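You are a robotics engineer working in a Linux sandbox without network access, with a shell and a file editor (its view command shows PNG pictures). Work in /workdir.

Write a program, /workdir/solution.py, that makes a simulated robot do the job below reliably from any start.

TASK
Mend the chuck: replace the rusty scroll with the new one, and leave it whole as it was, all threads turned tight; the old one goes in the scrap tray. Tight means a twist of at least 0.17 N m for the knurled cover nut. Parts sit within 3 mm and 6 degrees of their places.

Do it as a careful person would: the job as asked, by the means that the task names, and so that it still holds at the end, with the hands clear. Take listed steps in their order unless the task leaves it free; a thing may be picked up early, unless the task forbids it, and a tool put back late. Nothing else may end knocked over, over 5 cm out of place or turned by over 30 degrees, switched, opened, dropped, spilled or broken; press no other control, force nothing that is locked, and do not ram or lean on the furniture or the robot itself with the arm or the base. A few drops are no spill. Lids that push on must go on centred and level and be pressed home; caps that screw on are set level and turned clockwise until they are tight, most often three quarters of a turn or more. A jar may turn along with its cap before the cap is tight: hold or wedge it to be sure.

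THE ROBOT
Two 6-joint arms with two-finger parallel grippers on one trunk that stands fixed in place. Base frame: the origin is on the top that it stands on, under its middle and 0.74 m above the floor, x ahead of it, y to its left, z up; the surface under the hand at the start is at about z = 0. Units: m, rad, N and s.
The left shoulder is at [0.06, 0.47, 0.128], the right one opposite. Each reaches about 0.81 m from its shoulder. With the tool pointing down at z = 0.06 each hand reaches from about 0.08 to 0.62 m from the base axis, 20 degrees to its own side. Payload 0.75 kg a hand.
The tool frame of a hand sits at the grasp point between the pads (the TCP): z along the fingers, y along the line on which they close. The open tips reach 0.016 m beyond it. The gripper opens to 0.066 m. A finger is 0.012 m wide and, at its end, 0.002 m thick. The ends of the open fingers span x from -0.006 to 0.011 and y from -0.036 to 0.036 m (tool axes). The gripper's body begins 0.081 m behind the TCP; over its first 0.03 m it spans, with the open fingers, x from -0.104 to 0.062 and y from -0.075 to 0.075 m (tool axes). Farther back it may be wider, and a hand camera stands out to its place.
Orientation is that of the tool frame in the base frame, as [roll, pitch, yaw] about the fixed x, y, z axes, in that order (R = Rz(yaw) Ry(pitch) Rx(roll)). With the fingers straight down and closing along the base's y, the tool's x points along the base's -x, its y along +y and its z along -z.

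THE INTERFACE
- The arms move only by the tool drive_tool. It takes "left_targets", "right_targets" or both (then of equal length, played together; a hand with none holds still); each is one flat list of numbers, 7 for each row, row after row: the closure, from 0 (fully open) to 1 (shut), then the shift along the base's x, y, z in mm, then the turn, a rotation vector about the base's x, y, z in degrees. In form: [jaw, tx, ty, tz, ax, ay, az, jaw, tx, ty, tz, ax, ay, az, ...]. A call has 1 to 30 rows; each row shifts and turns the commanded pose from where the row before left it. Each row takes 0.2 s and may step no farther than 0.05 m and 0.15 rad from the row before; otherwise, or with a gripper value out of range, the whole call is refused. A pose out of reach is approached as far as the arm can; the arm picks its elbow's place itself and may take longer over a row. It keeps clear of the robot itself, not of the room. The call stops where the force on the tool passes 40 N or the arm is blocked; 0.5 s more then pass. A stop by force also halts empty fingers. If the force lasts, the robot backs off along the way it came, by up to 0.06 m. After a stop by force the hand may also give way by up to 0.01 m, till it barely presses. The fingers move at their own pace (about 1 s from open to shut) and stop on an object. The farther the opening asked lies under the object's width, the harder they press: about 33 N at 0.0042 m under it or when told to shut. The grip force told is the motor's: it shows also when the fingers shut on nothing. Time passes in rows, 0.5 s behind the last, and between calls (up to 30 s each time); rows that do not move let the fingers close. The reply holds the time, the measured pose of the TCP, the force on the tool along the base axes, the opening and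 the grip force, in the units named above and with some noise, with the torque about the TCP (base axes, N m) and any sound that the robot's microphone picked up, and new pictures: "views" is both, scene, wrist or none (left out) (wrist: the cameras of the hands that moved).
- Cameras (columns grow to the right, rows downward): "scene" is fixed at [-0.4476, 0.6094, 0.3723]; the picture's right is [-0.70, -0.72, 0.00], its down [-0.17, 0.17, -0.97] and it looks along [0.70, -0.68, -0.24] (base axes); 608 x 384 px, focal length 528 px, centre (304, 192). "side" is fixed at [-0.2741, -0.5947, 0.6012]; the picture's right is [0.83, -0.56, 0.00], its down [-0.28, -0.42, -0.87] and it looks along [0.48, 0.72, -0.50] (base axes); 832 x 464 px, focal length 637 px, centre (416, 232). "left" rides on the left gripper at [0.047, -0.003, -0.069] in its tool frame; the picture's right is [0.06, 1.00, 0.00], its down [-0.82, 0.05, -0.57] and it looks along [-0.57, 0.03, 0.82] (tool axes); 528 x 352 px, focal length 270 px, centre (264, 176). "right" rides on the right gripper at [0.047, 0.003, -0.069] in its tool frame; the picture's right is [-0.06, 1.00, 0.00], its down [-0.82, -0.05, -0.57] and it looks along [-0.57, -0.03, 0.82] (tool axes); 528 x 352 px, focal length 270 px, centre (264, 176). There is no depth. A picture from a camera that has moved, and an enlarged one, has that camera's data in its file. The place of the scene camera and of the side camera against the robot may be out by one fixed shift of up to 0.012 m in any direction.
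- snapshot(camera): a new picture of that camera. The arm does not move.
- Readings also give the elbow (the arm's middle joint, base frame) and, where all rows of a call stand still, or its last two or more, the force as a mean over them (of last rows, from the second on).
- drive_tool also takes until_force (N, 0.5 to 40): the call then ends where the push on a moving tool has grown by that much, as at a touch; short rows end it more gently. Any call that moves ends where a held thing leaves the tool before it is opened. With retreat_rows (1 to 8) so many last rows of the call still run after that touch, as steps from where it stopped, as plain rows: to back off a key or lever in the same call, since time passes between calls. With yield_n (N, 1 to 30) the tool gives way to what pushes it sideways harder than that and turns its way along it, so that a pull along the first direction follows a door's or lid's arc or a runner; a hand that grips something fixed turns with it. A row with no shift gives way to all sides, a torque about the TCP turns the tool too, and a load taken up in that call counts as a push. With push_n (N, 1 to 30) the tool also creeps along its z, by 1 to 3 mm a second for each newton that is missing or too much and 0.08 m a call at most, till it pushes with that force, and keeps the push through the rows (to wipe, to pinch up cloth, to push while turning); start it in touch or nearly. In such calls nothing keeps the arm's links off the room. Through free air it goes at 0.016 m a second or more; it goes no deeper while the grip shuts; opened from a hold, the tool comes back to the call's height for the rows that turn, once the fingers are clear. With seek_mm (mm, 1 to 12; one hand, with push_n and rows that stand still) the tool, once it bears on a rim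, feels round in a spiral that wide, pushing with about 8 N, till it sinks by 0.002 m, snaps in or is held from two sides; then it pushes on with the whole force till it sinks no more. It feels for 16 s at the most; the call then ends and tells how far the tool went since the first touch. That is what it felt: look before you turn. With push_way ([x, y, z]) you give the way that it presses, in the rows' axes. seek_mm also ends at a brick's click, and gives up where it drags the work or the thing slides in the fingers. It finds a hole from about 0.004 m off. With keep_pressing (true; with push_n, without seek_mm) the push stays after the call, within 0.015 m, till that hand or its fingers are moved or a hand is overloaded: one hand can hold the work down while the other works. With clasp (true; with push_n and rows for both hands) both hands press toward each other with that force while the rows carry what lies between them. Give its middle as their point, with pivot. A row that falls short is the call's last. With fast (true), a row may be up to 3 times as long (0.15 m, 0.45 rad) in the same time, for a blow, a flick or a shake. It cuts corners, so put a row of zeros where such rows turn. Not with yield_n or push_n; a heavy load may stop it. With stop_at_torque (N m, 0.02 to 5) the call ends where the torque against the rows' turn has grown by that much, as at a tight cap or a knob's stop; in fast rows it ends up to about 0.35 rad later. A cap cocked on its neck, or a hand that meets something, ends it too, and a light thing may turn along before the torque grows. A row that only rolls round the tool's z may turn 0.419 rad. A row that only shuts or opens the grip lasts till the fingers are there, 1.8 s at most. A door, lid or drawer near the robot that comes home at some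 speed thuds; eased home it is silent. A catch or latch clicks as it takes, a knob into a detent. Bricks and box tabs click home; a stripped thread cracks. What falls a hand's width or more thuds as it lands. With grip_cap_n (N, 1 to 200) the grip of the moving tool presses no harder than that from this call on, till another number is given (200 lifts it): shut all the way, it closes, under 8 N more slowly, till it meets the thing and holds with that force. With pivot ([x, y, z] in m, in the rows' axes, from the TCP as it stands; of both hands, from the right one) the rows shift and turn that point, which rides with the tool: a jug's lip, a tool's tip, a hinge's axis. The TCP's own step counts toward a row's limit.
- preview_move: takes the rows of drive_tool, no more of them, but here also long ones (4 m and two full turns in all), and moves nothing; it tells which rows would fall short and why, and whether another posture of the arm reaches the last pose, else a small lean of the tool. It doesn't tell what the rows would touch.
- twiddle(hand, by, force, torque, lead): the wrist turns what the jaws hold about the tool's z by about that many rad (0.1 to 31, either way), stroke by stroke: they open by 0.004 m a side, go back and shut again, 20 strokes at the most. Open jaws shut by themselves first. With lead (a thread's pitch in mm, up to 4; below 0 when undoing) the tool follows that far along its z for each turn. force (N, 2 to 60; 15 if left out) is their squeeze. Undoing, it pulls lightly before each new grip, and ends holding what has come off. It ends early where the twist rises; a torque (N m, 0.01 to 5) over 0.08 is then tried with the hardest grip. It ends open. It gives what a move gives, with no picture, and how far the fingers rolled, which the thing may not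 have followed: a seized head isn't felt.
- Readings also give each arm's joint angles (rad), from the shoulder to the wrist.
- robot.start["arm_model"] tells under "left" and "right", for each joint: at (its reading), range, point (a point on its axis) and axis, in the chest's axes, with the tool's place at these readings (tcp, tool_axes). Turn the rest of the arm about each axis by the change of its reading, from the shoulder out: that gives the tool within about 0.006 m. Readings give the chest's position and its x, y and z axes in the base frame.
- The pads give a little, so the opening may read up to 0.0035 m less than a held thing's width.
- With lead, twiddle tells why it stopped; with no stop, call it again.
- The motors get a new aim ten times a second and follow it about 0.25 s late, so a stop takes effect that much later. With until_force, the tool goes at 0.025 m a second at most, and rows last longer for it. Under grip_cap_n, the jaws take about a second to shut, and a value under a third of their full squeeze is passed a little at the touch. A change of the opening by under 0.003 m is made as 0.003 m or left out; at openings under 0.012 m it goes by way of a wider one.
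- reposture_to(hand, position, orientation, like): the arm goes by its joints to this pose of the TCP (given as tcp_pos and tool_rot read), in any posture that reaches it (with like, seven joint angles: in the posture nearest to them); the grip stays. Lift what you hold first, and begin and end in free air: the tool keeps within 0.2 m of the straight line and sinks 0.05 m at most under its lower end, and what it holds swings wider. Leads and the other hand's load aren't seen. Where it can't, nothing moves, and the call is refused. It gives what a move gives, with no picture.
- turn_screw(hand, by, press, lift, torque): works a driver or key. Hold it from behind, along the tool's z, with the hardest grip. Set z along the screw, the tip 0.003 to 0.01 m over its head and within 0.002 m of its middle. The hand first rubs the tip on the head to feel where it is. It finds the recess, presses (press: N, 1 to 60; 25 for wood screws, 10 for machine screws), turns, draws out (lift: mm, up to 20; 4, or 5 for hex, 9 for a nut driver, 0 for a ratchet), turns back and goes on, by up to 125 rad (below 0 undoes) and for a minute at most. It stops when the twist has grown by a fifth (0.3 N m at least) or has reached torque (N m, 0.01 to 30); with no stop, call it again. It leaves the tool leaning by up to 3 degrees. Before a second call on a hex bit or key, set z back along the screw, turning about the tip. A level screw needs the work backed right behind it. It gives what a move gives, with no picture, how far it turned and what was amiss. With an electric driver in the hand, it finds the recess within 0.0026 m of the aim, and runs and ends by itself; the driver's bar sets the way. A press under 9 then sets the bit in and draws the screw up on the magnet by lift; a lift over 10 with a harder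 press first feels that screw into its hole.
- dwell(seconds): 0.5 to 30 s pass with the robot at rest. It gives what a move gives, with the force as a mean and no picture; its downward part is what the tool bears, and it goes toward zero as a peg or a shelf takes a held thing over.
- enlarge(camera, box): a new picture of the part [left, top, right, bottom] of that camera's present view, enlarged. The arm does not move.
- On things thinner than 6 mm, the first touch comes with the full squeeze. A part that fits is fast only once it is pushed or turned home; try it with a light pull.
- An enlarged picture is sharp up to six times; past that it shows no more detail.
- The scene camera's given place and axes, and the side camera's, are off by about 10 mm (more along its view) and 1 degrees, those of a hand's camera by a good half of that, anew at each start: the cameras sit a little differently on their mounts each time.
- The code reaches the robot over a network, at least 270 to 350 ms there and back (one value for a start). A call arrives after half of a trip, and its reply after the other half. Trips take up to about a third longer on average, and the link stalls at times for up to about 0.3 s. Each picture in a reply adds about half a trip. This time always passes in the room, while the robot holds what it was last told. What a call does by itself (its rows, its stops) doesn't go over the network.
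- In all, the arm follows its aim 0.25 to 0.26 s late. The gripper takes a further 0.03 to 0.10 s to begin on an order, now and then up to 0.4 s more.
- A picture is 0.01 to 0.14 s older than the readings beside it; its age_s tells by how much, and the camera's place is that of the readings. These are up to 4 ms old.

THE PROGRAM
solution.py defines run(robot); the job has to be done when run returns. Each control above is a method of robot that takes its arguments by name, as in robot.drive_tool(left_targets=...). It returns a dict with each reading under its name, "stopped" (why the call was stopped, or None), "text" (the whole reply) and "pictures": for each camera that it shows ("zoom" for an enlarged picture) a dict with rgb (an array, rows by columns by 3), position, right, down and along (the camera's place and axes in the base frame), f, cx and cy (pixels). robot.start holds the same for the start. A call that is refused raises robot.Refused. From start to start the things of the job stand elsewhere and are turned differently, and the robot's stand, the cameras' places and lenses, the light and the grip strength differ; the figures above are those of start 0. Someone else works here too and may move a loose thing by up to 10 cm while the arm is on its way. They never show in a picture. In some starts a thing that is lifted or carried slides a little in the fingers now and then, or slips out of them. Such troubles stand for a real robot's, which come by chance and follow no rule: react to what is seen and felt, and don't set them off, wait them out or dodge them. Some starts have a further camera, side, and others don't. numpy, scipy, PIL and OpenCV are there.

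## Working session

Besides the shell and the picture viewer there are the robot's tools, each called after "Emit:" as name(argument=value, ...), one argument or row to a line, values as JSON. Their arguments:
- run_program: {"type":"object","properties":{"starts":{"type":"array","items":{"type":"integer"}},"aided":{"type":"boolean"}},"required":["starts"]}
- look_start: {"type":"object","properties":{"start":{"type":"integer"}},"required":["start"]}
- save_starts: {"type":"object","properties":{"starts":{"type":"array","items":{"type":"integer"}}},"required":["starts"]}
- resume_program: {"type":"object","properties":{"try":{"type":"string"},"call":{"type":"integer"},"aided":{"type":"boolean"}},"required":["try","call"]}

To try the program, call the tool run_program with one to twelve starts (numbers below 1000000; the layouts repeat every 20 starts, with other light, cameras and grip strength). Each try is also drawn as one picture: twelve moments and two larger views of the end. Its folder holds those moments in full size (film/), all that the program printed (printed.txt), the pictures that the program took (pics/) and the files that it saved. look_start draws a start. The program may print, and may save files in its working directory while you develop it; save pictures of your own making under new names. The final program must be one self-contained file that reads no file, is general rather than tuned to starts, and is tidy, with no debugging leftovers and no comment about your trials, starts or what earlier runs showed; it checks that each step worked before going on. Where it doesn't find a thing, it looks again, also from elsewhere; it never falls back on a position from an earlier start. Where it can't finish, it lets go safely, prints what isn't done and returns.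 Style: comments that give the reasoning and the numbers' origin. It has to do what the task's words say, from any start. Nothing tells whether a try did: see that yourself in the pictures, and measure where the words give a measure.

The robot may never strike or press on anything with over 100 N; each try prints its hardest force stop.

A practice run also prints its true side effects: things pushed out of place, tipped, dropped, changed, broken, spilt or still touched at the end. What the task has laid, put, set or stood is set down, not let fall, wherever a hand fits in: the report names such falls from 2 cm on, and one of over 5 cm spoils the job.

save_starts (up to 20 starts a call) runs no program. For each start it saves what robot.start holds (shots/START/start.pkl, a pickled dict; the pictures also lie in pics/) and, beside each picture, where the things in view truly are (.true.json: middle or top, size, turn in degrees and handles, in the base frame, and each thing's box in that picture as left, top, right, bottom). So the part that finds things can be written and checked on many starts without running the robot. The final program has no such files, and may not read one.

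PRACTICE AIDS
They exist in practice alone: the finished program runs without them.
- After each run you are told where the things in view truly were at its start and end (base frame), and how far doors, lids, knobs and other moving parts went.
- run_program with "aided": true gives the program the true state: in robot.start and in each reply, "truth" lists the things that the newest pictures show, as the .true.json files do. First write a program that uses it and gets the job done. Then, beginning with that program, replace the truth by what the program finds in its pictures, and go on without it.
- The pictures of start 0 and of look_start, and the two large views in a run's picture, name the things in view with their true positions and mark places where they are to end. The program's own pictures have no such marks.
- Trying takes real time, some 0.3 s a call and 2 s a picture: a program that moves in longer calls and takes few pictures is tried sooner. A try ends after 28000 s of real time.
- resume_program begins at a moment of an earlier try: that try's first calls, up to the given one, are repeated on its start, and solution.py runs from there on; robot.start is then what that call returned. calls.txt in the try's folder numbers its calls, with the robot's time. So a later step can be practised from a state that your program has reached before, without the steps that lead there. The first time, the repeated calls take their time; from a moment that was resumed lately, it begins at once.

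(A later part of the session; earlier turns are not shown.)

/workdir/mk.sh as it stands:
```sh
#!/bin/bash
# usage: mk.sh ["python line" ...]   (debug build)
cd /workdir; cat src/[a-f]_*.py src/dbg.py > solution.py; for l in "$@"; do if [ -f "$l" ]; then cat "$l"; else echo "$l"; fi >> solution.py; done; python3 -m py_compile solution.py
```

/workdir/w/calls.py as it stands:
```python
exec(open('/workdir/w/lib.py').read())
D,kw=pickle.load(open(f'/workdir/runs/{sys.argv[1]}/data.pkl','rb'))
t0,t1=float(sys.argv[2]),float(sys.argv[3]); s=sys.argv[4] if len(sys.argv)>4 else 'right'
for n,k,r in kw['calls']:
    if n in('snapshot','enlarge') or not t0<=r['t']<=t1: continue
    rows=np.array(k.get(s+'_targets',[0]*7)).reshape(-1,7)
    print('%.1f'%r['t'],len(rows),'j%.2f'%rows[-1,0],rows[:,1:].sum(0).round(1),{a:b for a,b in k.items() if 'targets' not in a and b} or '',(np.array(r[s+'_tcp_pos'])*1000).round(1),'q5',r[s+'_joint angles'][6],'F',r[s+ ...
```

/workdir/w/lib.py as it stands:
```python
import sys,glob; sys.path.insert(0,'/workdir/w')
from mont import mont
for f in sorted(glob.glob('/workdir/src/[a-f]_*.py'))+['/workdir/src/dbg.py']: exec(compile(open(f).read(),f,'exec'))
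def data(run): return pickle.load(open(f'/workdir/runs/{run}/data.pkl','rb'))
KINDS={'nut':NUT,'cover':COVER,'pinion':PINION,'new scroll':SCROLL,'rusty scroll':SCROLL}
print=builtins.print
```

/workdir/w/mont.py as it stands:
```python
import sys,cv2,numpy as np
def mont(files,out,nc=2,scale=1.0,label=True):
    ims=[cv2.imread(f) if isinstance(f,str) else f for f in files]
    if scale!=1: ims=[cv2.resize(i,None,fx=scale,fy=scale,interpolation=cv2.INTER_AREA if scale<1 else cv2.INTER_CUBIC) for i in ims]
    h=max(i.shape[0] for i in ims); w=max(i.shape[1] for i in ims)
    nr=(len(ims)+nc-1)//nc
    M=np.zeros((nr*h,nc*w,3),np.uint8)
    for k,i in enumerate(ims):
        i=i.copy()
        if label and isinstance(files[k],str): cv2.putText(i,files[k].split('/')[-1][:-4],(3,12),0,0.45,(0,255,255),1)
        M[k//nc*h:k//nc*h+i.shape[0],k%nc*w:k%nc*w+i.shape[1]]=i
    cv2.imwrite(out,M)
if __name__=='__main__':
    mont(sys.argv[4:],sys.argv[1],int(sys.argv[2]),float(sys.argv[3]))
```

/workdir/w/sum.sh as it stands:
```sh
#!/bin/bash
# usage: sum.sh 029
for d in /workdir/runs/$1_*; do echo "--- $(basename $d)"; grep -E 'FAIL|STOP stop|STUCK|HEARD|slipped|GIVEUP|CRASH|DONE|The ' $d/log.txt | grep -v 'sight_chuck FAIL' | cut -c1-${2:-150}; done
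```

Emit:
resume_program(
  try="031_start7",
  call=558,
  aided=true,
)

```text
start 7: the program ran to its end; ended at 1066 s after 40 calls; force stops 0; side effects: none; picture: runs/034_start7/film.png
truly, at the start (base frame, m): new scroll middle [0.143, -0.202, 0.016], turned 15.0 degrees; green back cover middle [0.17, 0.0, 0.1], turned -90.0 degrees; bevel pinion middle [0.226, 0.0, 0.077], turned 89.0 degrees; bevel pinion middle [0.142, 0.049, 0.077], turned -150.0 degrees; bevel pinion middle [0.142, -0.049, 0.077], turned 151.0 degrees; knurled cover nut middle [0.198, -0.048, 0.1], turned -90.0 degrees; knurled cover nut middle [0.198, 0.048, 0.1], turned -90.0 degrees; knurled cover nut middle [0.114, 0.0, 0.1], turned -90.0 degrees; scrap top [0.2, 0.28, 0.004], turned -90.0 degrees; leaflet middle [0.42, -0.051, 0.133], turned -93.0 degrees; scrap tray middle [0.2, 0.28, 0.016], turned -90.0 degrees
truly, at the end (base frame, m): new scroll middle [0.143, -0.202, 0.016], turned 15.0 degrees; green back cover middle [0.24, -0.303, 0.012], turned -120.0 degrees; bevel pinion middle [0.033, -0.207, 0.009], turned 100.0 degrees; bevel pinion middle [0.348, -0.36, 0.009], turned 50.0 degrees; bevel pinion middle [0.275, -0.42, 0.009], turned 137.0 degrees; knurled cover nut middle [0.268, -0.187, 0.008], turned 51.0 degrees; knurled cover nut middle [0.23, -0.142, 0.008], turned 80.0 degrees; knurled cover nut middle [0.069, -0.144, 0.008], turned -11.0 degrees; rusty scroll middle [0.208, 0.283, 0.02], turned -67.0 degrees; scrap top [0.2, 0.28, 0.004], turned -90.0 degrees; scrap tray middle [0.2, 0.28, 0.016], turned -90.0 degrees; lid middle [0.55, -0.56, 0.153], turned -90.0 degrees; box of nitrile gloves middle [0.53, 0.48, 0.033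], turned -85.0 degrees; penetrating oil can middle [0.55, -0.56, 0.081], turned -90.0 degrees; leaflet middle [0.42, -0.051, 0.133], turned -93.0 degrees
The rusty scroll slipped out of the fingers.
DONE 51s real, 3 cpu
```

```bash
cd /workdir && cut -c1-220 runs/034_start7/log.txt | head -50; ./mk.sh "MID=('031_start2',16,932)" "LAST=16" w/x_mid.py
```

```text
    0 #0  == 9 put the rusty scroll in the tray cp call 527
    0 #0  The rusty scroll slipped out of the fingers.
 1019 #566   inspect rusty scroll ok pic1 s0.92/173 [153.6 6.1 87.6 y2 t1.2] true [168   2 103] y-89 t1 d[-2.4  1.9 32.1]
 1033 #578    measure_held pic2 s0.70/132 rel [ 3.5 -0.  30.2] -0.2 [153.3 7.5 106.3 y2 t1.6] true [168   4 122] y-89 t1
 1040 #580    measure_held pic3 s0.69/131 rel [ 3.6 -0.  30.2] -0.2 [179.8 287.1 60.1 y24 t1.3] true [207 283  76] y-67 t2
 1051 #590    touch e[ 0.3 -0.7  7.9] Fz 12.2
 1066 #598  DONE 51s real, 3 cpu
```

Emit:
resume_program(
  try="031_start2",
  call=932,
  aided=true,
)

```text
start 2: the program ran to its end; ended at 1850 s after 177 calls; force stops 0; side effects: none; picture: runs/035_start2/film.png
truly, at the start (base frame, m): new scroll middle [0.183, -0.228, 0.016], turned 120.0 degrees; green back cover middle [0.17, 0.0, 0.1], turned -90.0 degrees; bevel pinion middle [0.226, 0.0, 0.077], turned 89.0 degrees; bevel pinion middle [0.142, 0.049, 0.077], turned -150.0 degrees; bevel pinion middle [0.142, -0.049, 0.077], turned 151.0 degrees; knurled cover nut middle [0.198, -0.048, 0.1], turned -90.0 degrees; knurled cover nut middle [0.198, 0.048, 0.1], turned -90.0 degrees; knurled cover nut middle [0.114, 0.0, 0.1], turned -90.0 degrees; scrap top [0.2, 0.28, 0.004], turned -90.0 degrees; leaflet middle [0.413, -0.043, 0.133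], turned -98.0 degrees; scrap tray middle [0.2, 0.28, 0.016], turned -90.0 degrees
truly, at the end (base frame, m): new scroll middle [0.17, 0.0, 0.071], turned 180.0 degrees; green back cover middle [0.17, 0.001, 0.1], turned -90.0 degrees; bevel pinion middle [0.227, 0.001, 0.077], turned 90.0 degrees; bevel pinion middle [0.142, 0.049, 0.077], turned -150.0 degrees; bevel pinion middle [0.141, -0.048, 0.077], turned 150.0 degrees; knurled cover nut middle [0.038, -0.144, 0.008], turned 50.0 degrees; knurled cover nut middle [0.198, 0.048, 0.1], turned 9.0 degrees; knurled cover nut middle [0.114, 0.0, 0.1], turned -148.0 degrees; rusty scroll middle [0.206, 0.285, 0.02], turned -89.0 degrees; scrap top [0.2, 0.28, 0.004], turned -90.0 degrees; scrap tray middle [0.2, 0.28, 0.016], turned -90.0 degrees; lid middle [0.55, -0.56, 0.153], turned -90.0 degrees; box of nitrile gloves middle [0.53, 0.48, 0.033], turned -85.0 degrees; penetrating oil can middle [0.55, -0.56, 0.081], turned -90.0 degrees; leaflet middle [0.413, -0.043, 0.133], turned -98.0 degrees
The nut slipped out of the fingers.
DONE 277s real, 10 cpu
```

```bash
cd /workdir && cut -c1-220 runs/035_start2/log.txt | head -70
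```

```text
    0 #0  == 16 nut cp call 915
    0 #0  The nut slipped out of the fingers.
 1579 #940   inspect nut ok pic1 s0.74/127 [92.2 -111.5 7.4 y-69 t56.5] true [ 103 -121   11] y-133 t56 d[  3.4 -15.1   7.4]
 1592 #951    measure_held pic1 s0.74/127 rel [-3.4  0.  19.8] 38.4 [92.9 -110.9 31.1 y-68 t56.5] true [ 103 -121   11] y-133 t56
 1592 #951  free_spot [87.6 -128.2 0.3 y20 t2.3]
 1598 #952   measure_held pic1 s0.74/127 rel [-3.4  0.  19.8] 38.4 [89.2 -128.4 28.5 y20 t2.9] true [ 103 -121   11] y-133 t56
 1608 #962   touch e[0.6 0.8 8.5] Fz 11.3
 1628 #970   inspect nut ok pic2 s0.88/104 [87.5 -126.4 -1.1 y20 t0.1] true [  95 -129    8] y-27 t0 d[-0.8  0.8 -1.1]
 1641 #982    measure_held pic3 s0.67/76 rel [-0.2  0.1 17.6] -1.4 [86.2 -127.1 22.4 y20 t1.5] true [  94 -130   31] y-27 t0
 1654 #985    measure_held pic4 s0.72/76 rel [-0.   0.1 17. ] -0.5 [100.4 3.6 127.6 y-79 t1.5] true [115  -1 136] y-127 t2
 1674 #1003    touch e[0.9 0.6 6.1] Fz 9.5
 1674 #1003   enter ok
 1682 #1006   holds_down ok [-0.  -0.1  0.4] [  0.3  -1.9 -20. ]
 1811 #1079    stroke 5.6->-0.49 STOP Tz -0.30 e[ 0.8 -0.  17.3] F[-0.  1.  0.]
 1838 #1103   tighten drag 0.13 Tz [-0.04, -0.03, 0.32, 0.29, 0.3, 0.25, 0.31, 0.37, 0.45]
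 1840 #1106   seated nut ok pic5 s0.84/104 d[-0.4 -0.7  0.4] true [114   0 100] y-148 t0
 1850 #1109  DONE 277s real, 10 cpu
```

```bash
cd /workdir && ./mk.sh
```

```text
(no output)
```

Emit:
run_program(
  starts=[20,21,22,24,25,26,27,29,30,31,33,39],
  aided=true,
)

```text
start 20: the program ran to its end; ended at 2021 s after 1207 calls; force stops 0; side effects: none; picture: runs/036_start20/film.png
truly, at the start (base frame, m): new scroll middle [0.262, -0.244, 0.016], turned 164.0 degrees; green back cover middle [0.17, 0.0, 0.1], turned -90.0 degrees; bevel pinion middle [0.226, 0.0, 0.077], turned 89.0 degrees; bevel pinion middle [0.142, 0.049, 0.077], turned -150.0 degrees; bevel pinion middle [0.142, -0.049, 0.077], turned 151.0 degrees; knurled cover nut middle [0.198, -0.048, 0.1], turned -90.0 degrees; knurled cover nut middle [0.198, 0.048, 0.1], turned -90.0 degrees; knurled cover nut middle [0.114, 0.0, 0.1], turned -90.0 degrees; scrap top [0.2, 0.28, 0.004], turned -90.0 degrees; leaflet middle [0.44, -0.061, 0.133], turned -91.0 degrees; scrap tray middle [0.2, 0.28, 0.016], turned -90.0 degrees
truly, at the end (base frame, m): new scroll middle [0.17, 0.0, 0.071], turned 174.0 degrees; green back cover middle [0.17, 0.001, 0.1], turned -90.0 degrees; bevel pinion middle [0.227, 0.001, 0.077], turned 90.0 degrees; bevel pinion middle [0.142, 0.049, 0.077], turned 32.0 degrees; bevel pinion middle [0.142, -0.05, 0.077], turned 150.0 degrees; knurled cover nut middle [0.198, -0.048, 0.1], turned -21.0 degrees; knurled cover nut middle [0.198, 0.048, 0.1], turned -116.0 degrees; knurled cover nut middle [0.114, 0.0, 0.1], turned 119.0 degrees; rusty scroll middle [0.204, 0.286, 0.02], turned -69.0 degrees; scrap top [0.2, 0.28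, 0.004], turned -90.0 degrees; scrap tray middle [0.2, 0.28, 0.016], turned -90.0 degrees; box of nitrile gloves middle [0.53, 0.48, 0.033], turned -85.0 degrees; lid middle [0.55, -0.56, 0.153], turned -90.0 degrees; leaflet middle [0.44, -0.061, 0.133], turned -91.0 degrees; penetrating oil can middle [0.55, -0.56, 0.081], turned -90.0 degrees
DONE 2169s real, 63 cpu

start 21: the program ran to its end; ended at 1997 s after 1239 calls; force stops 0; side effects: none; picture: runs/036_start21/film.png
truly, at the start (base frame, m): new scroll middle [0.203, -0.231, 0.016], turned -36.0 degrees; green back cover middle [0.17, 0.0, 0.1], turned -90.0 degrees; bevel pinion middle [0.226, 0.0, 0.077], turned 89.0 degrees; bevel pinion middle [0.142, 0.049, 0.077], turned -150.0 degrees; bevel pinion middle [0.142, -0.049, 0.077], turned 151.0 degrees; knurled cover nut middle [0.198, -0.048, 0.1], turned -90.0 degrees; knurled cover nut middle [0.198, 0.048, 0.1], turned -90.0 degrees; knurled cover nut middle [0.114, 0.0, 0.1], turned -90.0 degrees; scrap top [0.2, 0.28, 0.004], turned -90.0 degrees; leaflet middle [0.476, 0.022, 0.133], turned -77.0 degrees; scrap tray middle [0.2, 0.28, 0.016], turned -90.0 degrees
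truly, at the end (base frame, m): new scroll middle [0.17, 0.0, 0.071], turned 24.0 degrees; green back cover middle [0.169, 0.0, 0.1], turned -90.0 degrees; bevel pinion middle [0.227, 0.001, 0.077], turned 90.0 degrees; bevel pinion middle [0.141, 0.049, 0.077], turned -150.0 degrees; bevel pinion middle [0.142, -0.049, 0.077], turned 150.0 degrees; knurled cover nut middle [0.198, -0.048, 0.1], turned -99.0 degrees; knurled cover nut middle [0.198, 0.048, 0.1], turned 164.0 degrees; knurled cover nut middle [0.114, 0.0, 0.1], turned 94.0 degrees; rusty scroll middle [0.201, 0.285, 0.02], turned -65.0 degrees; scrap top [0.2, 0.28, 0.004], turned -90.0 degrees; scrap tray middle [0.2, 0.28, 0.016], turned -90.0 degrees; lid middle [0.55, -0.56, 0.153], turned -90.0 degrees; box of nitrile gloves middle [0.53, 0.48, 0.033], turned -85.0 degrees; penetrating oil can middle [0.55, -0.56, 0.081], turned -90.0 degrees
DONE 2154s real, 69 cpu

start 22: the program ran to its end; ended at 2040 s after 1216 calls; force stops 0; side effects: none; picture: runs/036_start22/film.png
truly, at the start (base frame, m): new scroll middle [0.183, -0.228, 0.016], turned 120.0 degrees; green back cover middle [0.17, 0.0, 0.1], turned -90.0 degrees; bevel pinion middle [0.226, 0.0, 0.077], turned 89.0 degrees; bevel pinion middle [0.142, 0.049, 0.077], turned -150.0 degrees; bevel pinion middle [0.142, -0.049, 0.077], turned 151.0 degrees; knurled cover nut middle [0.198, -0.048, 0.1], turned -90.0 degrees; knurled cover nut middle [0.198, 0.048, 0.1], turned -90.0 degrees; knurled cover nut middle [0.114, 0.0, 0.1], turned -90.0 degrees; scrap top [0.2, 0.28, 0.004], turned -90.0 degrees; leaflet middle [0.413, -0.043, 0.133], turned -98.0 degrees; scrap tray middle [0.2, 0.28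, 0.016], turned -90.0 degrees
truly, at the end (base frame, m): new scroll middle [0.17, 0.0, 0.071], turned 174.0 degrees; green back cover middle [0.17, 0.001, 0.1], turned -90.0 degrees; bevel pinion middle [0.226, 0.0, 0.077], turned -95.0 degrees; bevel pinion middle [0.141, 0.049, 0.077], turned -146.0 degrees; bevel pinion middle [0.142, -0.049, 0.077], turned 149.0 degrees; knurled cover nut middle [0.198, -0.048, 0.1], turned 138.0 degrees; knurled cover nut middle [0.198, 0.048, 0.1], turned -127.0 degrees; knurled cover nut middle [0.114, 0.0, 0.1], turned 2.0 degrees; rusty scroll middle [0.21, 0.282, 0.02], turned -67.0 degrees; scrap top [0.2, 0.28, 0.004], turned -90.0 degrees; scrap tray middle [0.2, 0.28, 0.016], turned -90.0 degrees; lid middle [0.55, -0.56, 0.153], turned -90.0 degrees; box of nitrile gloves middle [0.53, 0.48, 0.033], turned -85.0 degrees; penetrating oil can middle [0.55, -0.56, 0.081], turned -90.0 degrees; leaflet middle [0.413, -0.043, 0.133], turned -98.0 degrees
The cover slipped out of the fingers.
DONE 2195s real, 64 cpu

start 24: the program ran to its end; ended at 1953 s after 1137 calls; force stops 0; side effects: none; picture: runs/036_start24/film.png
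truly, at the start (base frame, m): new scroll middle [0.233, -0.188, 0.016], turned 141.0 degrees; green back cover middle [0.17, -0.05, 0.1], turned -90.0 degrees; bevel pinion middle [0.226, -0.05, 0.077], turned 89.0 degrees; bevel pinion middle [0.142, -0.001, 0.077], turned -150.0 degrees; bevel pinion middle [0.142, -0.099, 0.077], turned 151.0 degrees; knurled cover nut middle [0.198, -0.098, 0.1], turned -90.0 degrees; knurled cover nut middle [0.198, -0.002, 0.1], turned -90.0 degrees; knurled cover nut middle [0.114, -0.05, 0.1], turned -90.0 degrees; scrap top [0.2, 0.23, 0.004], turned -90.0 degrees; leaflet middle [0.459, -0.068, 0.133], turned -80.0 degrees; scrap tray middle [0.2, 0.23, 0.016], turned -90.0 degrees
truly, at the end (base frame, m): new scroll middle [0.17, -0.05, 0.071], turned 177.0 degrees; green back cover middle [0.171, -0.051, 0.1], turned -90.0 degrees; bevel pinion middle [0.227, -0.05, 0.077], turned -93.0 degrees; bevel pinion middle [0.142, 0.0, 0.077], turned -151.0 degrees; bevel pinion middle [0.142, -0.1, 0.077], turned 150.0 degrees; knurled cover nut middle [0.198, -0.098, 0.1], turned 164.0 degrees; knurled cover nut middle [0.198, -0.002, 0.1], turned 174.0 degrees; knurled cover nut middle [0.114, -0.05, 0.1], turned 94.0 degrees; rusty scroll middle [0.205, 0.23, 0.02], turned -69.0 degrees; scrap top [0.199, 0.229, 0.004], turned -90.0 degrees; scrap tray middle [0.199, 0.229, 0.016], turned -90.0 degrees; box of nitrile gloves middle [0.53, 0.43, 0.033], turned -85.0 degrees; leaflet middle [0.459, -0.068, 0.133], turned -80.0 degrees; penetrating oil can middle [0.55, -0.61, 0.081], turned -90.0 degrees
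DONE 2040s real, 60 cpu

start 25: the program ran to its end; ended at 1878 s after 1161 calls; force stops 0; side effects: none; picture: runs/036_start25/film.png
truly, at the start (base frame, m): new scroll middle [0.256, -0.43, 0.016], turned -180.0 degrees; green back cover middle [0.17, -0.1, 0.1], turned -90.0 degrees; bevel pinion middle [0.226, -0.1, 0.077], turned 89.0 degrees; bevel pinion middle [0.142, -0.051, 0.077], turned -150.0 degrees; bevel pinion middle [0.142, -0.149, 0.077], turned 151.0 degrees; knurled cover nut middle [0.198, -0.148, 0.1], turned -90.0 degrees; knurled cover nut middle [0.198, -0.052, 0.1], turned -90.0 degrees; knurled cover nut middle [0.115, -0.1, 0.1], turned -90.0 degrees; scrap top [0.2, 0.18, 0.004], turned -90.0 degrees; box of nitrile gloves middle [0.53, 0.38, 0.033], turned -85.0 degrees; lid middle [0.55, -0.66, 0.153], turned -90.0 degrees; penetrating oil can middle [0.55, -0.66, 0.081], turned -90.0 degrees; leaflet middle [0.449, -0.125, 0.133], turned -87.0 degrees; scrap tray middle [0.2, 0.18, 0.016], turned -90.0 degrees
truly, at the end (base frame, m): new scroll middle [0.17, -0.1, 0.071], turned -137.0 degrees; green back cover middle [0.171, -0.1, 0.1], turned -90.0 degrees; bevel pinion middle [0.227, -0.099, 0.077], turned 91.0 degrees; bevel pinion middle [0.142, -0.051, 0.077], turned -149.0 degrees; bevel pinion middle [0.142, -0.15, 0.077], turned 150.0 degrees; knurled cover nut middle [0.198, -0.148, 0.1], turned -100.0 degrees; knurled cover nut middle [0.198, -0.052, 0.1], turned -126.0 degrees; knurled cover nut middle [0.115, -0.1, 0.1], turned 2.0 degrees; rusty scroll middle [0.205, 0.183, 0.02], turned -73.0 degrees; scrap top [0.2, 0.18, 0.004], turned -90.0 degrees; scrap tray middle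 [0.2, 0.18, 0.016], turned -90.0 degrees; leaflet middle [0.449, -0.125, 0.133], turned -87.0 degrees; box of nitrile gloves middle [0.53, 0.38, 0.033], turned -85.0 degrees; lid middle [0.55, -0.66, 0.153], turned -90.0 degrees
DONE 2129s real, 62 cpu

start 26: the program ran to its end; ended at 2012 s after 1185 calls; force stops 0; side effects: none; picture: runs/036_start26/film.png
truly, at the start (base frame, m): new scroll middle [0.197, -0.258, 0.016], turned -77.0 degrees; green back cover middle [0.17, -0.05, 0.1], turned -90.0 degrees; bevel pinion middle [0.226, -0.05, 0.077], turned 89.0 degrees; bevel pinion middle [0.142, -0.001, 0.077], turned -150.0 degrees; bevel pinion middle [0.142, -0.099, 0.077], turned 151.0 degrees; knurled cover nut middle [0.198, -0.098, 0.1], turned -90.0 degrees; knurled cover nut middle [0.198, -0.002, 0.1], turned -90.0 degrees; knurled cover nut middle [0.115, -0.05, 0.1], turned -90.0 degrees; scrap top [0.2, 0.23, 0.004], turned -90.0 degrees; leaflet middle [0.457, -0.157, 0.133], turned -109.0 degrees; scrap tray middle [0.2, 0.23, 0.016], turned -90.0 degrees
truly, at the end (base frame, m): new scroll middle [0.17, -0.05, 0.071], turned -19.0 degrees; green back cover middle [0.17, -0.05, 0.1], turned -90.0 degrees; bevel pinion middle [0.227, -0.049, 0.077], turned 90.0 degrees; bevel pinion middle [0.142, -0.001, 0.077], turned -146.0 degrees; bevel pinion middle [0.142, -0.099, 0.077], turned 150.0 degrees; knurled cover nut middle [0.198, -0.098, 0.1], turned -3.0 degrees; knurled cover nut middle [0.198, -0.002, 0.1], turned 7.0 degrees; knurled cover nut middle [0.115, -0.05, 0.1], turned 116.0 degrees; rusty scroll middle [0.208, 0.231, 0.02], turned -74.0 degrees; scrap top [0.199, 0.23, 0.004], turned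 -90.0 degrees; scrap tray middle [0.199, 0.23, 0.016], turned -90.0 degrees; box of nitrile gloves middle [0.53, 0.43, 0.033], turned -85.0 degrees; leaflet middle [0.457, -0.157, 0.133], turned -109.0 degrees; penetrating oil can middle [0.55, -0.61, 0.081], turned -90.0 degrees
DONE 2295s real, 61 cpu

start 27: the program ran to its end; ended at 2073 s after 1252 calls; force stops 0; side effects: none; picture: runs/036_start27/film.png
truly, at the start (base frame, m): new scroll middle [0.143, -0.202, 0.016], turned 15.0 degrees; green back cover middle [0.17, 0.0, 0.1], turned -90.0 degrees; bevel pinion middle [0.226, 0.0, 0.077], turned 89.0 degrees; bevel pinion middle [0.142, 0.049, 0.077], turned -150.0 degrees; bevel pinion middle [0.142, -0.049, 0.077], turned 151.0 degrees; knurled cover nut middle [0.198, -0.048, 0.1], turned -90.0 degrees; knurled cover nut middle [0.198, 0.048, 0.1], turned -90.0 degrees; knurled cover nut middle [0.114, 0.0, 0.1], turned -90.0 degrees; scrap top [0.2, 0.28, 0.004], turned -90.0 degrees; leaflet middle [0.42, -0.051, 0.133], turned -93.0 degrees; scrap tray middle [0.2, 0.28, 0.016], turned -90.0 degrees; box of nitrile gloves middle [0.53, 0.48, 0.033], turned -85.0 degrees
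truly, at the end (base frame, m): new scroll middle [0.17, 0.0, 0.071], turned 60.0 degrees; green back cover middle [0.17, 0.001, 0.1], turned -90.0 degrees; bevel pinion middle [0.227, 0.001, 0.077], turned 90.0 degrees; bevel pinion middle [0.142, 0.048, 0.077], turned -145.0 degrees; bevel pinion middle [0.142, -0.048, 0.077], turned 145.0 degrees; knurled cover nut middle [0.198, -0.048, 0.1], turned -77.0 degrees; knurled cover nut middle [0.198, 0.048, 0.1], turned 21.0 degrees; knurled cover nut middle [0.114, 0.0, 0.1], turned 8.0 degrees; rusty scroll middle [0.205, 0.287, 0.02], turned -67.0 degrees; scrap top [0.199, 0.279, 0.004], turned -90.0 degrees; scrap tray middle [0.199, 0.279, 0.016], turned -90.0 degrees; lid middle [0.55, -0.56, 0.153], turned -90.0 degrees; box of nitrile gloves middle [0.53, 0.48, 0.033], turned -85.0 degrees; penetrating oil can middle [0.55, -0.56, 0.081], turned -90.0 degrees; leaflet middle [0.42, -0.051, 0.133], turned -93.0 degrees
DONE 2206s real, 64 cpu

start 29: the program ran to its end; ended at 1920 s after 1175 calls; force stops 0; side effects: none; picture: runs/036_start29/film.png
truly, at the start (base frame, m): new scroll middle [0.18, -0.218, 0.016], turned -102.0 degrees; green back cover middle [0.17, 0.0, 0.1], turned -90.0 degrees; bevel pinion middle [0.226, 0.0, 0.077], turned 89.0 degrees; bevel pinion middle [0.142, 0.049, 0.077], turned -150.0 degrees; bevel pinion middle [0.142, -0.049, 0.077], turned 151.0 degrees; knurled cover nut middle [0.198, -0.048, 0.1], turned -90.0 degrees; knurled cover nut middle [0.198, 0.048, 0.1], turned -90.0 degrees; knurled cover nut middle [0.114, 0.0, 0.1], turned -90.0 degrees; scrap top [0.2, 0.28, 0.004], turned -90.0 degrees; leaflet middle [0.447, 0.054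, 0.133], turned -79.0 degrees; scrap tray middle [0.2, 0.28, 0.016], turned -90.0 degrees
truly, at the end (base frame, m): new scroll middle [0.17, 0.0, 0.071], turned -69.0 degrees; green back cover middle [0.171, 0.0, 0.1], turned -90.0 degrees; bevel pinion middle [0.227, 0.0, 0.077], turned 88.0 degrees; bevel pinion middle [0.142, 0.049, 0.077], turned -147.0 degrees; bevel pinion middle [0.141, -0.049, 0.077], turned 150.0 degrees; knurled cover nut middle [0.198, -0.048, 0.1], turned 129.0 degrees; knurled cover nut middle [0.198, 0.048, 0.1], turned -139.0 degrees; knurled cover nut middle [0.114, 0.0, 0.1], turned -28.0 degrees; rusty scroll middle [0.202, 0.282, 0.02], turned -64.0 degrees; scrap top [0.2, 0.28, 0.004], turned -90.0 degrees; scrap tray middle [0.2, 0.28, 0.016], turned -90.0 degrees; lid middle [0.55, -0.56, 0.153], turned -90.0 degrees; box of nitrile gloves middle [0.53, 0.48, 0.033], turned -85.0 degrees; penetrating oil can middle [0.55, -0.56, 0.081], turned -90.0 degrees; leaflet middle [0.447, 0.054, 0.133], turned -79.0 degrees
DONE 2176s real, 66 cpu

start 30: the program ran to its end; ended at 2036 s after 1197 calls; force stops 0; side effects: none; picture: runs/036_start30/film.png
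truly, at the start (base frame, m): new scroll middle [0.214, -0.189, 0.016], turned 118.0 degrees; green back cover middle [0.17, 0.0, 0.1], turned -90.0 degrees; bevel pinion middle [0.226, 0.0, 0.077], turned 89.0 degrees; bevel pinion middle [0.142, 0.049, 0.077], turned -150.0 degrees; bevel pinion middle [0.142, -0.049, 0.077], turned 151.0 degrees; knurled cover nut middle [0.198, -0.048, 0.1], turned -90.0 degrees; knurled cover nut middle [0.198, 0.048, 0.1], turned -90.0 degrees; knurled cover nut middle [0.114, 0.0, 0.1], turned -90.0 degrees; scrap top [0.2, 0.28, 0.004], turned -90.0 degrees; leaflet middle [0.472, 0.084, 0.133], turned -102.0 degrees; scrap tray middle [0.2, 0.28, 0.016], turned -90.0 degrees; box of nitrile gloves middle [0.53, 0.48, 0.033], turned -85.0 degrees
truly, at the end (base frame, m): new scroll middle [0.17, 0.0, 0.071], turned 133.0 degrees; green back cover middle [0.17, 0.001, 0.1], turned -90.0 degrees; bevel pinion middle [0.227, 0.0, 0.077], turned 87.0 degrees; bevel pinion middle [0.142, 0.049, 0.077], turned -151.0 degrees; bevel pinion middle [0.142, -0.05, 0.077], turned 150.0 degrees; knurled cover nut middle [0.198, -0.048, 0.1], turned 162.0 degrees; knurled cover nut middle [0.198, 0.048, 0.1], turned -78.0 degrees; knurled cover nut middle [0.114, 0.0, 0.1], turned -29.0 degrees; rusty scroll middle [0.207, 0.281, 0.02], turned -63.0 degrees; scrap top [0.201, 0.28, 0.004], turned -90.0 degrees; scrap tray middle [0.201, 0.28, 0.016], turned -90.0 degrees; box of nitrile gloves middle [0.53, 0.48, 0.033], turned -85.0 degrees; leaflet middle [0.472, 0.084, 0.133], turned -102.0 degrees
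DONE 2137s real, 61 cpu

start 31: the program ran to its end; ended at 2035 s after 1216 calls; force stops 0; side effects: none; picture: runs/036_start31/film.png
truly, at the start (base frame, m): new scroll middle [0.098, -0.245, 0.016], turned -179.0 degrees; green back cover middle [0.17, 0.0, 0.1], turned -90.0 degrees; bevel pinion middle [0.226, 0.0, 0.077], turned 89.0 degrees; bevel pinion middle [0.142, 0.049, 0.077], turned -150.0 degrees; bevel pinion middle [0.142, -0.049, 0.077], turned 151.0 degrees; knurled cover nut middle [0.198, -0.048, 0.1], turned -90.0 degrees; knurled cover nut middle [0.198, 0.048, 0.1], turned -90.0 degrees; knurled cover nut middle [0.114, 0.0, 0.1], turned -90.0 degrees; scrap top [0.2, 0.28, 0.004], turned -90.0 degrees; leaflet middle [0.431, -0.058, 0.133], turned -73.0 degrees; scrap tray middle [0.2, 0.28, 0.016], turned -90.0 degrees
truly, at the end (base frame, m): new scroll middle [0.17, 0.0, 0.071], turned -64.0 degrees; green back cover middle [0.171, 0.0, 0.1], turned -90.0 degrees; bevel pinion middle [0.227, 0.0, 0.077], turned 88.0 degrees; bevel pinion middle [0.142, 0.05, 0.077], turned -150.0 degrees; bevel pinion middle [0.141, -0.049, 0.077], turned -32.0 degrees; knurled cover nut middle [0.198, -0.048, 0.1], turned -109.0 degrees; knurled cover nut middle [0.198, 0.048, 0.1], turned -103.0 degrees; knurled cover nut middle [0.114, 0.0, 0.1], turned 119.0 degrees; rusty scroll middle [0.208, 0.28, 0.02], turned -64.0 degrees; scrap top [0.199, 0.279, 0.004], turned -90.0 degrees; scrap tray middle [0.199, 0.279, 0.016], turned -90.0 degrees; lid middle [0.55, -0.56, 0.153], turned -90.0 degrees; box of nitrile gloves middle [0.53, 0.48, 0.033], turned -85.0 degrees; penetrating oil can middle [0.55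, -0.56, 0.081], turned -90.0 degrees; leaflet middle [0.431, -0.058, 0.133], turned -73.0 degrees
DONE 2188s real, 60 cpu

start 33: the program ran to its end; ended at 2151 s after 1307 calls; force stops 1, the hardest at 40 N; side effects: none; picture: runs/036_start33/film.png
truly, at the start (base frame, m): new scroll middle [0.116, -0.3, 0.016], turned 123.0 degrees; green back cover middle [0.17, 0.0, 0.1], turned -90.0 degrees; bevel pinion middle [0.226, 0.0, 0.077], turned 89.0 degrees; bevel pinion middle [0.142, 0.049, 0.077], turned -150.0 degrees; bevel pinion middle [0.142, -0.049, 0.077], turned 151.0 degrees; knurled cover nut middle [0.198, -0.048, 0.1], turned -90.0 degrees; knurled cover nut middle [0.198, 0.048, 0.1], turned -90.0 degrees; knurled cover nut middle [0.114, 0.0, 0.1], turned -90.0 degrees; scrap top [0.2, 0.28, 0.004], turned -90.0 degrees; leaflet middle [0.473, -0.019, 0.133], turned -98.0 degrees; scrap tray middle [0.2, 0.28, 0.016], turned -90.0 degrees
truly, at the end (base frame, m): new scroll middle [0.17, 0.0, 0.071], turned 158.0 degrees; green back cover middle [0.17, 0.0, 0.1], turned -90.0 degrees; bevel pinion middle [0.227, 0.0, 0.077], turned -91.0 degrees; bevel pinion middle [0.142, 0.049, 0.077], turned -147.0 degrees; bevel pinion middle [0.142, -0.049, 0.077], turned 150.0 degrees; knurled cover nut middle [0.198, -0.048, 0.1], turned -102.0 degrees; knurled cover nut middle [0.198, 0.048, 0.1], turned -179.0 degrees; knurled cover nut middle [0.114, 0.0, 0.1], turned -17.0 degrees; rusty scroll middle [0.207, 0.282, 0.02], turned -69.0 degrees; scrap top [0.2, 0.28, 0.004], turned -90.0 degrees; scrap tray middle [0.2, 0.28, 0.016], turned -90.0 degrees; box of nitrile gloves middle [0.53, 0.48, 0.033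], turned -85.0 degrees; lid middle [0.55, -0.56, 0.153], turned -90.0 degrees; penetrating oil can middle [0.55, -0.56, 0.081], turned -90.0 degrees
The nut slipped out of the fingers.
The nut slipped out of the fingers.
DONE 2470s real, 71 cpu

start 39: the program ran to its end; ended at 2048 s after 1225 calls; force stops 0; side effects: none; picture: runs/036_start39/film.png
truly, at the start (base frame, m): new scroll middle [0.175, -0.273, 0.016], turned -128.0 degrees; green back cover middle [0.17, 0.0, 0.1], turned -90.0 degrees; bevel pinion middle [0.226, 0.0, 0.077], turned 89.0 degrees; bevel pinion middle [0.142, 0.049, 0.077], turned -150.0 degrees; bevel pinion middle [0.142, -0.049, 0.077], turned 151.0 degrees; knurled cover nut middle [0.198, -0.048, 0.1], turned -90.0 degrees; knurled cover nut middle [0.198, 0.048, 0.1], turned -90.0 degrees; knurled cover nut middle [0.114, 0.0, 0.1], turned -90.0 degrees; scrap top [0.2, 0.28, 0.004], turned -90.0 degrees; leaflet middle [0.468, 0.065, 0.133], turned -76.0 degrees; scrap tray middle [0.2, 0.28, 0.016], turned -90.0 degrees
truly, at the end (base frame, m): new scroll middle [0.17, 0.0, 0.071], turned -94.0 degrees; green back cover middle [0.17, 0.0, 0.1], turned -90.0 degrees; bevel pinion middle [0.227, 0.0, 0.077], turned 90.0 degrees; bevel pinion middle [0.142, 0.049, 0.077], turned -146.0 degrees; bevel pinion middle [0.142, -0.049, 0.077], turned -31.0 degrees; knurled cover nut middle [0.198, -0.048, 0.1], turned -89.0 degrees; knurled cover nut middle [0.198, 0.048, 0.1], turned -169.0 degrees; knurled cover nut middle [0.114, 0.0, 0.1], turned -16.0 degrees; rusty scroll middle [0.212, 0.28, 0.02], turned -63.0 degrees; scrap top [0.2, 0.28, 0.004], turned -90.0 degrees; scrap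 tray middle [0.2, 0.28, 0.016], turned -90.0 degrees; lid middle [0.55, -0.56, 0.153], turned -90.0 degrees; box of nitrile gloves middle [0.53, 0.48, 0.033], turned -85.0 degrees; penetrating oil can middle [0.55, -0.56, 0.081], turned -90.0 degrees; leaflet middle [0.468, 0.065, 0.133], turned -76.0 degrees
DONE 2227s real, 60 cpu
```

```bash
cd /workdir && w/sum.sh 036 170
```

```text
--- 036_start20
 1388 #838   holds_down FAIL [0. 0. 0.] [ 5.9 15.2 -8.6]
 1388 #838  screw_on FAIL
 2021 #1207  DONE 2169s real, 63 cpu
--- 036_start21
 1317 #824  pick FAIL w0.0000 g25
 1323 #829   inspect nut FAIL pic64 s0.48/99 [328.6 -31.0 -1.0 y40 t0.0] true [ 353 -130    8] y58 t0 d
 1997 #1239  DONE 2154s real, 69 cpu
--- 036_start22
 1321 #795   STOP stopped in row 6 (right hand): the held thing left the tool; the commanded pose is now the measured one
 1321 #795  The cover slipped out of the fingers.
 2040 #1216  DONE 2195s real, 64 cpu
--- 036_start24
 1953 #1137  DONE 2040s real, 60 cpu
--- 036_start25
 1878 #1161  DONE 2129s real, 62 cpu
--- 036_start26
 2012 #1185  DONE 2295s real, 61 cpu
--- 036_start27
 2073 #1252  DONE 2206s real, 64 cpu
--- 036_start29
 1694 #1045   inspect nut FAIL pic70 s0.49/141 [254.4 -143.9 0.0 y71 t0.0] true [ 168 -131    8] y93 t0 d
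 1920 #1175  DONE 2176s real, 66 cpu
--- 036_start30
 2036 #1197  DONE 2137s real, 61 cpu
--- 036_start31
 2035 #1216  DONE 2188s real, 60 cpu
--- 036_start33
   98 #39  inspect new scroll FAIL pic12 s0.43/100 [117.7 -294.9 0.5 y-0 t0.6] true [ 211 -314   16] y125 t0 d
 1392 #851   holds_down FAIL [-0.3  0.1  0.1] [ 3.6  3.1 -9. ]
 1392 #851  screw_on FAIL
 1409 #858     STOP stopped in row 1 (right hand): the force on the tool passed its limit at 40 N (the readings are from after the
 1409 #858    descend FAIL e[ -0.2  -1.1 -10.5  -1.5   0.2   0.1] F[-0.8 -1.  -1.4]
 1412 #859    STOP stopped in row 4 (right hand): the held thing left the tool; the commanded pose is now the measured one
 1412 #859  The nut slipped out of the fingers.
 1725 #1061  The nut slipped out of the fingers.
 2151 #1307  DONE 2470s real, 71 cpu
--- 036_start39
  823 #457   descend FAIL e[-2.  -2.1 -3.7 -0.6  0.3 -0.1] F[-0.1 -0.4 -3.8]
  823 #457  pick FAIL w0.0360 g0
 2048 #1225  DONE 2227s real, 60 cpu
```

```bash
cd /workdir && grep -h holds_down runs/036_*/log.txt | cut -c12-90 | sed 's/  */ /g' | paste - - - | cut -c1-200; python3 w/calls.py 036_start20 1370 1415 | cut -c1-200; grep -A14 'holds_down FAIL' runs/036_start20/log.txt | cut -c1-160; python3 - <<'E'
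exec(open('/workdir/w/lib.py').read())
D,kw=data('036_start27')
for d in D[::-1]:
    t=[t for t in d['truth'] if 'pinion' in t['name']]
    if t: print(d['t'],t); break
E
```

```text
 holds_down FAIL [0. 0. 0.] [ 5.9 15.2 -8.6]	 holds_down ok [0.1 0. 0.2] [ -0.7 -2.1 -13.1]	 holds_down ok [-0.1 -0. 0.3] [ -1.6 -5.1 -17. ]
 holds_down ok [ 0. -2. 0.8] [ 4.8 8.2 -13.7]	 holds_down ok [0. 0. 0.2] [ -0.2 -7.1 -16. ]	 holds_down ok [ 0. -0. 0.1] [ -0.5 -1.2 -16.8]
 holds_down ok [-0.1 -0.1 0. ] [ -1.6 -1.7 -15.9]	 holds_down ok [-0.1 0.1 0.3] [ -0.4 -7.5 -16.2]	 holds_down ok [ 0.1 -0.6 0.5] [ -4.4 6.7 -15.4]
 holds_down ok [-0.2 -0.1 0.1] [ 1.9 1.5 -18.2]	 holds_down ok [ 0.2 -0.1 0. ] [ -1. -0.5 -19.5]	 holds_down ok [ 0.1 -0.2 0.9] [ 5. 2.7 -21.7]
 holds_down ok [ 0. -0.1 -0. ] [ 0.3 -2.1 -13.1]	 holds_down ok [ 0.1 -0. 0.1] [ -2.3 -4.5 -12.8]	 holds_down ok [ 0.1 -0.2 0.1] [ 0.2 0.6 -14.4]
 holds_down ok [-0.1 -0. 0.2] [ -0.4 2.3 -19.7]	 holds_down ok [-0. -0. 0.2] [ -6.8 -4.3 -15.4]	 holds_down ok [0.2 0.1 0.2] [ 0. -1.7 -15. ]
 holds_down ok [0. 0.1 0.1] [ -0.8 -1.7 -15.7]	 holds_down ok [-0.2 0.2 0.1] [ -0.2 -4.8 -13.1]	 holds_down ok [-0.2 0.1 0.1] [ 0.8 -3.3 -19.8]
 holds_down ok [-0.1 0. 0.3] [ -2.8 10. -13.5]	 holds_down ok [-0.1 0.1 0. ] [ -1.2 -6.3 -12.6]	 holds_down ok [-0.1 -0. 0.1] [ -1.8 -4.1 -19.3]
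 holds_down ok [ 0. 0. -0.] [ -1.8 -3. -19.8]	 holds_down ok [0.1 0.1 0.1] [ -1.4 -6.7 -23.8]	 holds_down ok [-0.1 0. -0.1] [ -0.8 0. -15. ]
 holds_down ok [-0.1 -0.6 0.6] [ 1.3 6.5 -20.2]	 holds_down ok [-0.2 0.2 0. ] [ -5.8 -2.3 -12.1]	 holds_down ok [-0.1 0.2 -0. ] [ -0.4 -1.7 -11.6]
 holds_down ok [-0.1 0.1 0.1] [ -1.5 -3.9 -15.7]	 holds_down FAIL [-0.3 0.1 0.1] [ 3.6 3.1 -9. ]	 holds_down ok [-0.1 -0.2 1. ] [ -3.7 -11.1 -23.4]
 holds_down ok [-0.2 0.1 0.2] [ 0.8 -0.4 -14. ]	 holds_down ok [-0.2 0.1 0.1] [ 6.1 -9.8 -19.4]	 holds_down ok [-0.2 0.1 0.4] [ -4.8 -5. -21.5]
 holds_down ok [-0.1 0.2 0.1] [ 0.4 -4. -15. ]	 holds_down ok [0. 0.1 0.2] [ 6.4 -2.7 -12.8]	
1375.8 10 j1.00 [0. 0. 0. 0. 0. 0.] {'push_n': 6, 'seek_mm': 3} [199.1  40.4 120.5] q5 -2.782 F [5.5, 7.0, 11.6] Tz 0.1 w 0.0227 32.7  
1376.8 1 j1.00 [ 1.  -1.8  2.8  1.   0.1  2.2]  [199.   40.2 120.4] q5 -2.82 F [5.1, 10.3, 8.5] Tz -0.19 w 0.0227 33.2  
1377.9 1 j1.00 [-0.4  0.  -2.9 -0.5  0.5  0.1]  [199.1  40.2 120.4] q5 -2.822 F [2.3, 1.3, 5.8] Tz -0.2 w 0.0227 33.0  
1379.0 1 j1.00 [-0.5 -0.1 -2.9 -0.6  0.5  0. ]  [199.1  40.3 120.5] q5 -2.827 F [0.3, -4.7, 6.2] Tz -0.16 w 0.0227 33.5  
1384.5 15 j1.00 [   0.1    0.     0.   -21.8   11.  -321.5] {'fast': True, 'stop_at_torque': 0.12} [198.6  40.5 117.7] q5 2.791 F [1.2, -4.1, 5.0] Tz 0.07 w 0.0227 33.3  
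1385.5 1 j1.00 [ 0.1  0.3  5.2  0.1 -0.   0.1]  [198.6  40.6 117.7] q5 2.798 F [0.5, -6.2, 0.8] Tz 0.09 w 0.0227 33.3  
1386.7 1 j1.00 [ 0.5 -0.3  9.3  0.6 -0.5  0.5]  [198.6  40.6 117.8] q5 2.798 F [1.0, -4.7, -8.8] Tz -0.02 w 0.0227 33.1  
1387.7 1 j1.00 [-0.1 -0.6  9.9  0.6 -0.3  0.5]  [198.6  40.6 117.9] q5 2.794 F [5.9, 15.2, -8.6] Tz -0.12 w 0.0227 32.8  
1395.3 30 j1.00 [ -1.1  -2.9  18.8   9.5  -5.2 204.5]  [196.8  42.5 131. ] q5 -0.782 F [7.9, 22.3, -10.5] Tz -0.09 w 0.0227 33.4  
1399.5 17 j1.00 [ -0.1  -0.5  -0.5   6.1  -5.5 116.5]  [189.2  34.3 137.7] q5 -2.827 F [-0.2, -1.1, -4.4] Tz -0.05 w 0.0227 32.9  
1401.2 1 j1.00 [ 7.2  2.2  4.4  1.4 -0.5 -1.1]  [190.9  37.4 139.7] q5 -2.827 F [0.2, 2.9, -3.2] Tz 0.01 w 0.0227 32.8  
1402.3 1 j1.00 [ 5.5 -0.7  2.   0.3 -0.2 -0.9]  [197.5  37.4 142.3] q5 -2.82 F [2.2, 5.0, -2.7] Tz 0.1 w 0.0227 32.5  
1403.3 1 j1.00 [-3.2  0.3 -6.3 -0.9  0.3  0.3]  [197.   37.2 141.2] q5 -2.82 F [0.8, 2.2, -1.5] Tz 0.0 w 0.0227 32.9  
1404.3 1 j1.00 [-0.6 -0.5  0.4 -0.3 -0.   0.1]  [196.8  36.8 141.6] q5 -2.82 F [1.3, 3.7, -1.7] Tz 0.02 w 0.0227 32.7  
1405.4 1 j1.00 [-0.9 -1.6 -7.2 -0.7  0.1  0.1]  [197.   35.5 137.5] q5 -2.82 F [2.9, 9.5, 1.2] Tz 0.05 w 0.0227 33.2  
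1406.6 1 j1.00 [-1.4  0.5 -5.2 -0.   0.3  0. ]  [196.   36.2 132.6] q5 -2.82 F [3.5, 5.9, -1.6] Tz 0.03 w 0.0227 33.3  
1407.6 1 j1.00 [ 2.3 -0.9 -6.1 -0.2  0.2 -0.4]  [195.7  36.3 132.6] q5 -2.82 F [2.7, 9.8, 6.9] Tz -0.07 w 0.0227 33.4  
1408.8 1 j1.00 [ 0.8  0.6 -3.  -0.1 -0.  -0.1]  [195.9  36.5 132.5] q5 -2.822 F [-0.5, 0.5, 4.2] Tz 0.03 w 0.0227 33.3  
1409.8 1 j1.00 [ 1.3  1.2 -1.6 -0.1 -0.2 -0.1]  [195.9  36.5 132.5] q5 -2.822 F [-3.1, -9.7, 1.3] Tz 0.06 w 0.0227 33.2  
1413.9 15 j1.00 [   0.1    0.     0.   -18.7   15.2 -321.2] {'fast': True, 'stop_at_torque': 0.12} [198.6  38.3 130.8] q5 2.796 F [-2.3, -5.9, -1.2] Tz 0.07 w 0.0226 33.0  
1415.0 1 j1.00 [ 0.  -0.1  4.   0.  -0.   0.1]  [198.7  38.4 130.9] q5 2.801 F [-2.7, -7.2, -4.6] Tz 0.08 w 0.0225 33.3  
 1388 #838   holds_down FAIL [0. 0. 0.] [ 5.9 15.2 -8.6]
 1388 #838  screw_on FAIL
 1400 #841    measure_held pic66 s0.66/79 rel [ 2.8 -0.3 32.1] 1.3 [182.5 37.5 101.3 y-89 t1.5] true [191  46 112] y-68 t0
 1410 #850    touch e[-0.5 -0.5  4.3] Fz 1.3
 1410 #850   enter ok
 1416 #853   holds_down ok [0.1 0.  0.2] [ -0.7  -2.1 -13.1]
 1545 #923    stroke 5.6->-1.17 STOP Tz -0.35 e[ 0.4  0.4 18.7] F[ 0.  0. -0.]
 1570 #943   tighten drag 0.10 Tz [-0.1, -0.02, 0.31, 0.28, 0.34, 0.25, 0.34, 0.35, 0.39]
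 1573 #946   seated nut ok pic67 s0.77/104 d[-0.7 -0.7  0.1] true [198  48 100] y-116 t0
 1573 #946  == 16 nut cp call 946
 1582 #949   inspect nut ok pic68 s0.74/104 [57.0 -135.3 1.3 y68 t0.1] true [  56 -122    8] y86 t0 d[0.6 0.2 1.3]
 1596 #961    measure_held pic69 s0.57/77 rel [ 1.3  0.  18.6] -0.5 [56.2 -134.9 22.5 y67 t0.3] true [  56 -121   30] y86 t0
 1602 #963    measure_held pic70 s0.55/74 rel [ 1.4  0.  18.5] -0.3 [109.1 -11.6 129.1 y121 t0.6] true [114  -1 136] y140 t1
 1619 #978    touch e[0.2 1.  6.4] Fz 10.8
 1619 #978   enter ok
2065.3 [{'name': 'bevel pinion', 'centre': [0.227, 0.001, 0.077], 'size': [0.02, 0.02, 0.052], 'yaw': 90.0, 'tilt': 90, 'foot_top_z': [0.065, 0.089]}, {'name': 'bevel pinion', 'centre': [0.142, 0.048, 0.077], 'size': [0.02, 0.02, 0.052], 'yaw': -145.0, 'tilt': 90, 'foot_top_z': [0.065, 0.089]}, {'name': 'bevel pinion', 'centre': [0.142, -0.048, 0.077], 'size': [0.02, 0.02, 0.052], 'yaw': 145.0, 'tilt': 90, 'foot_top_z': [0.065, 0.089]}]
```

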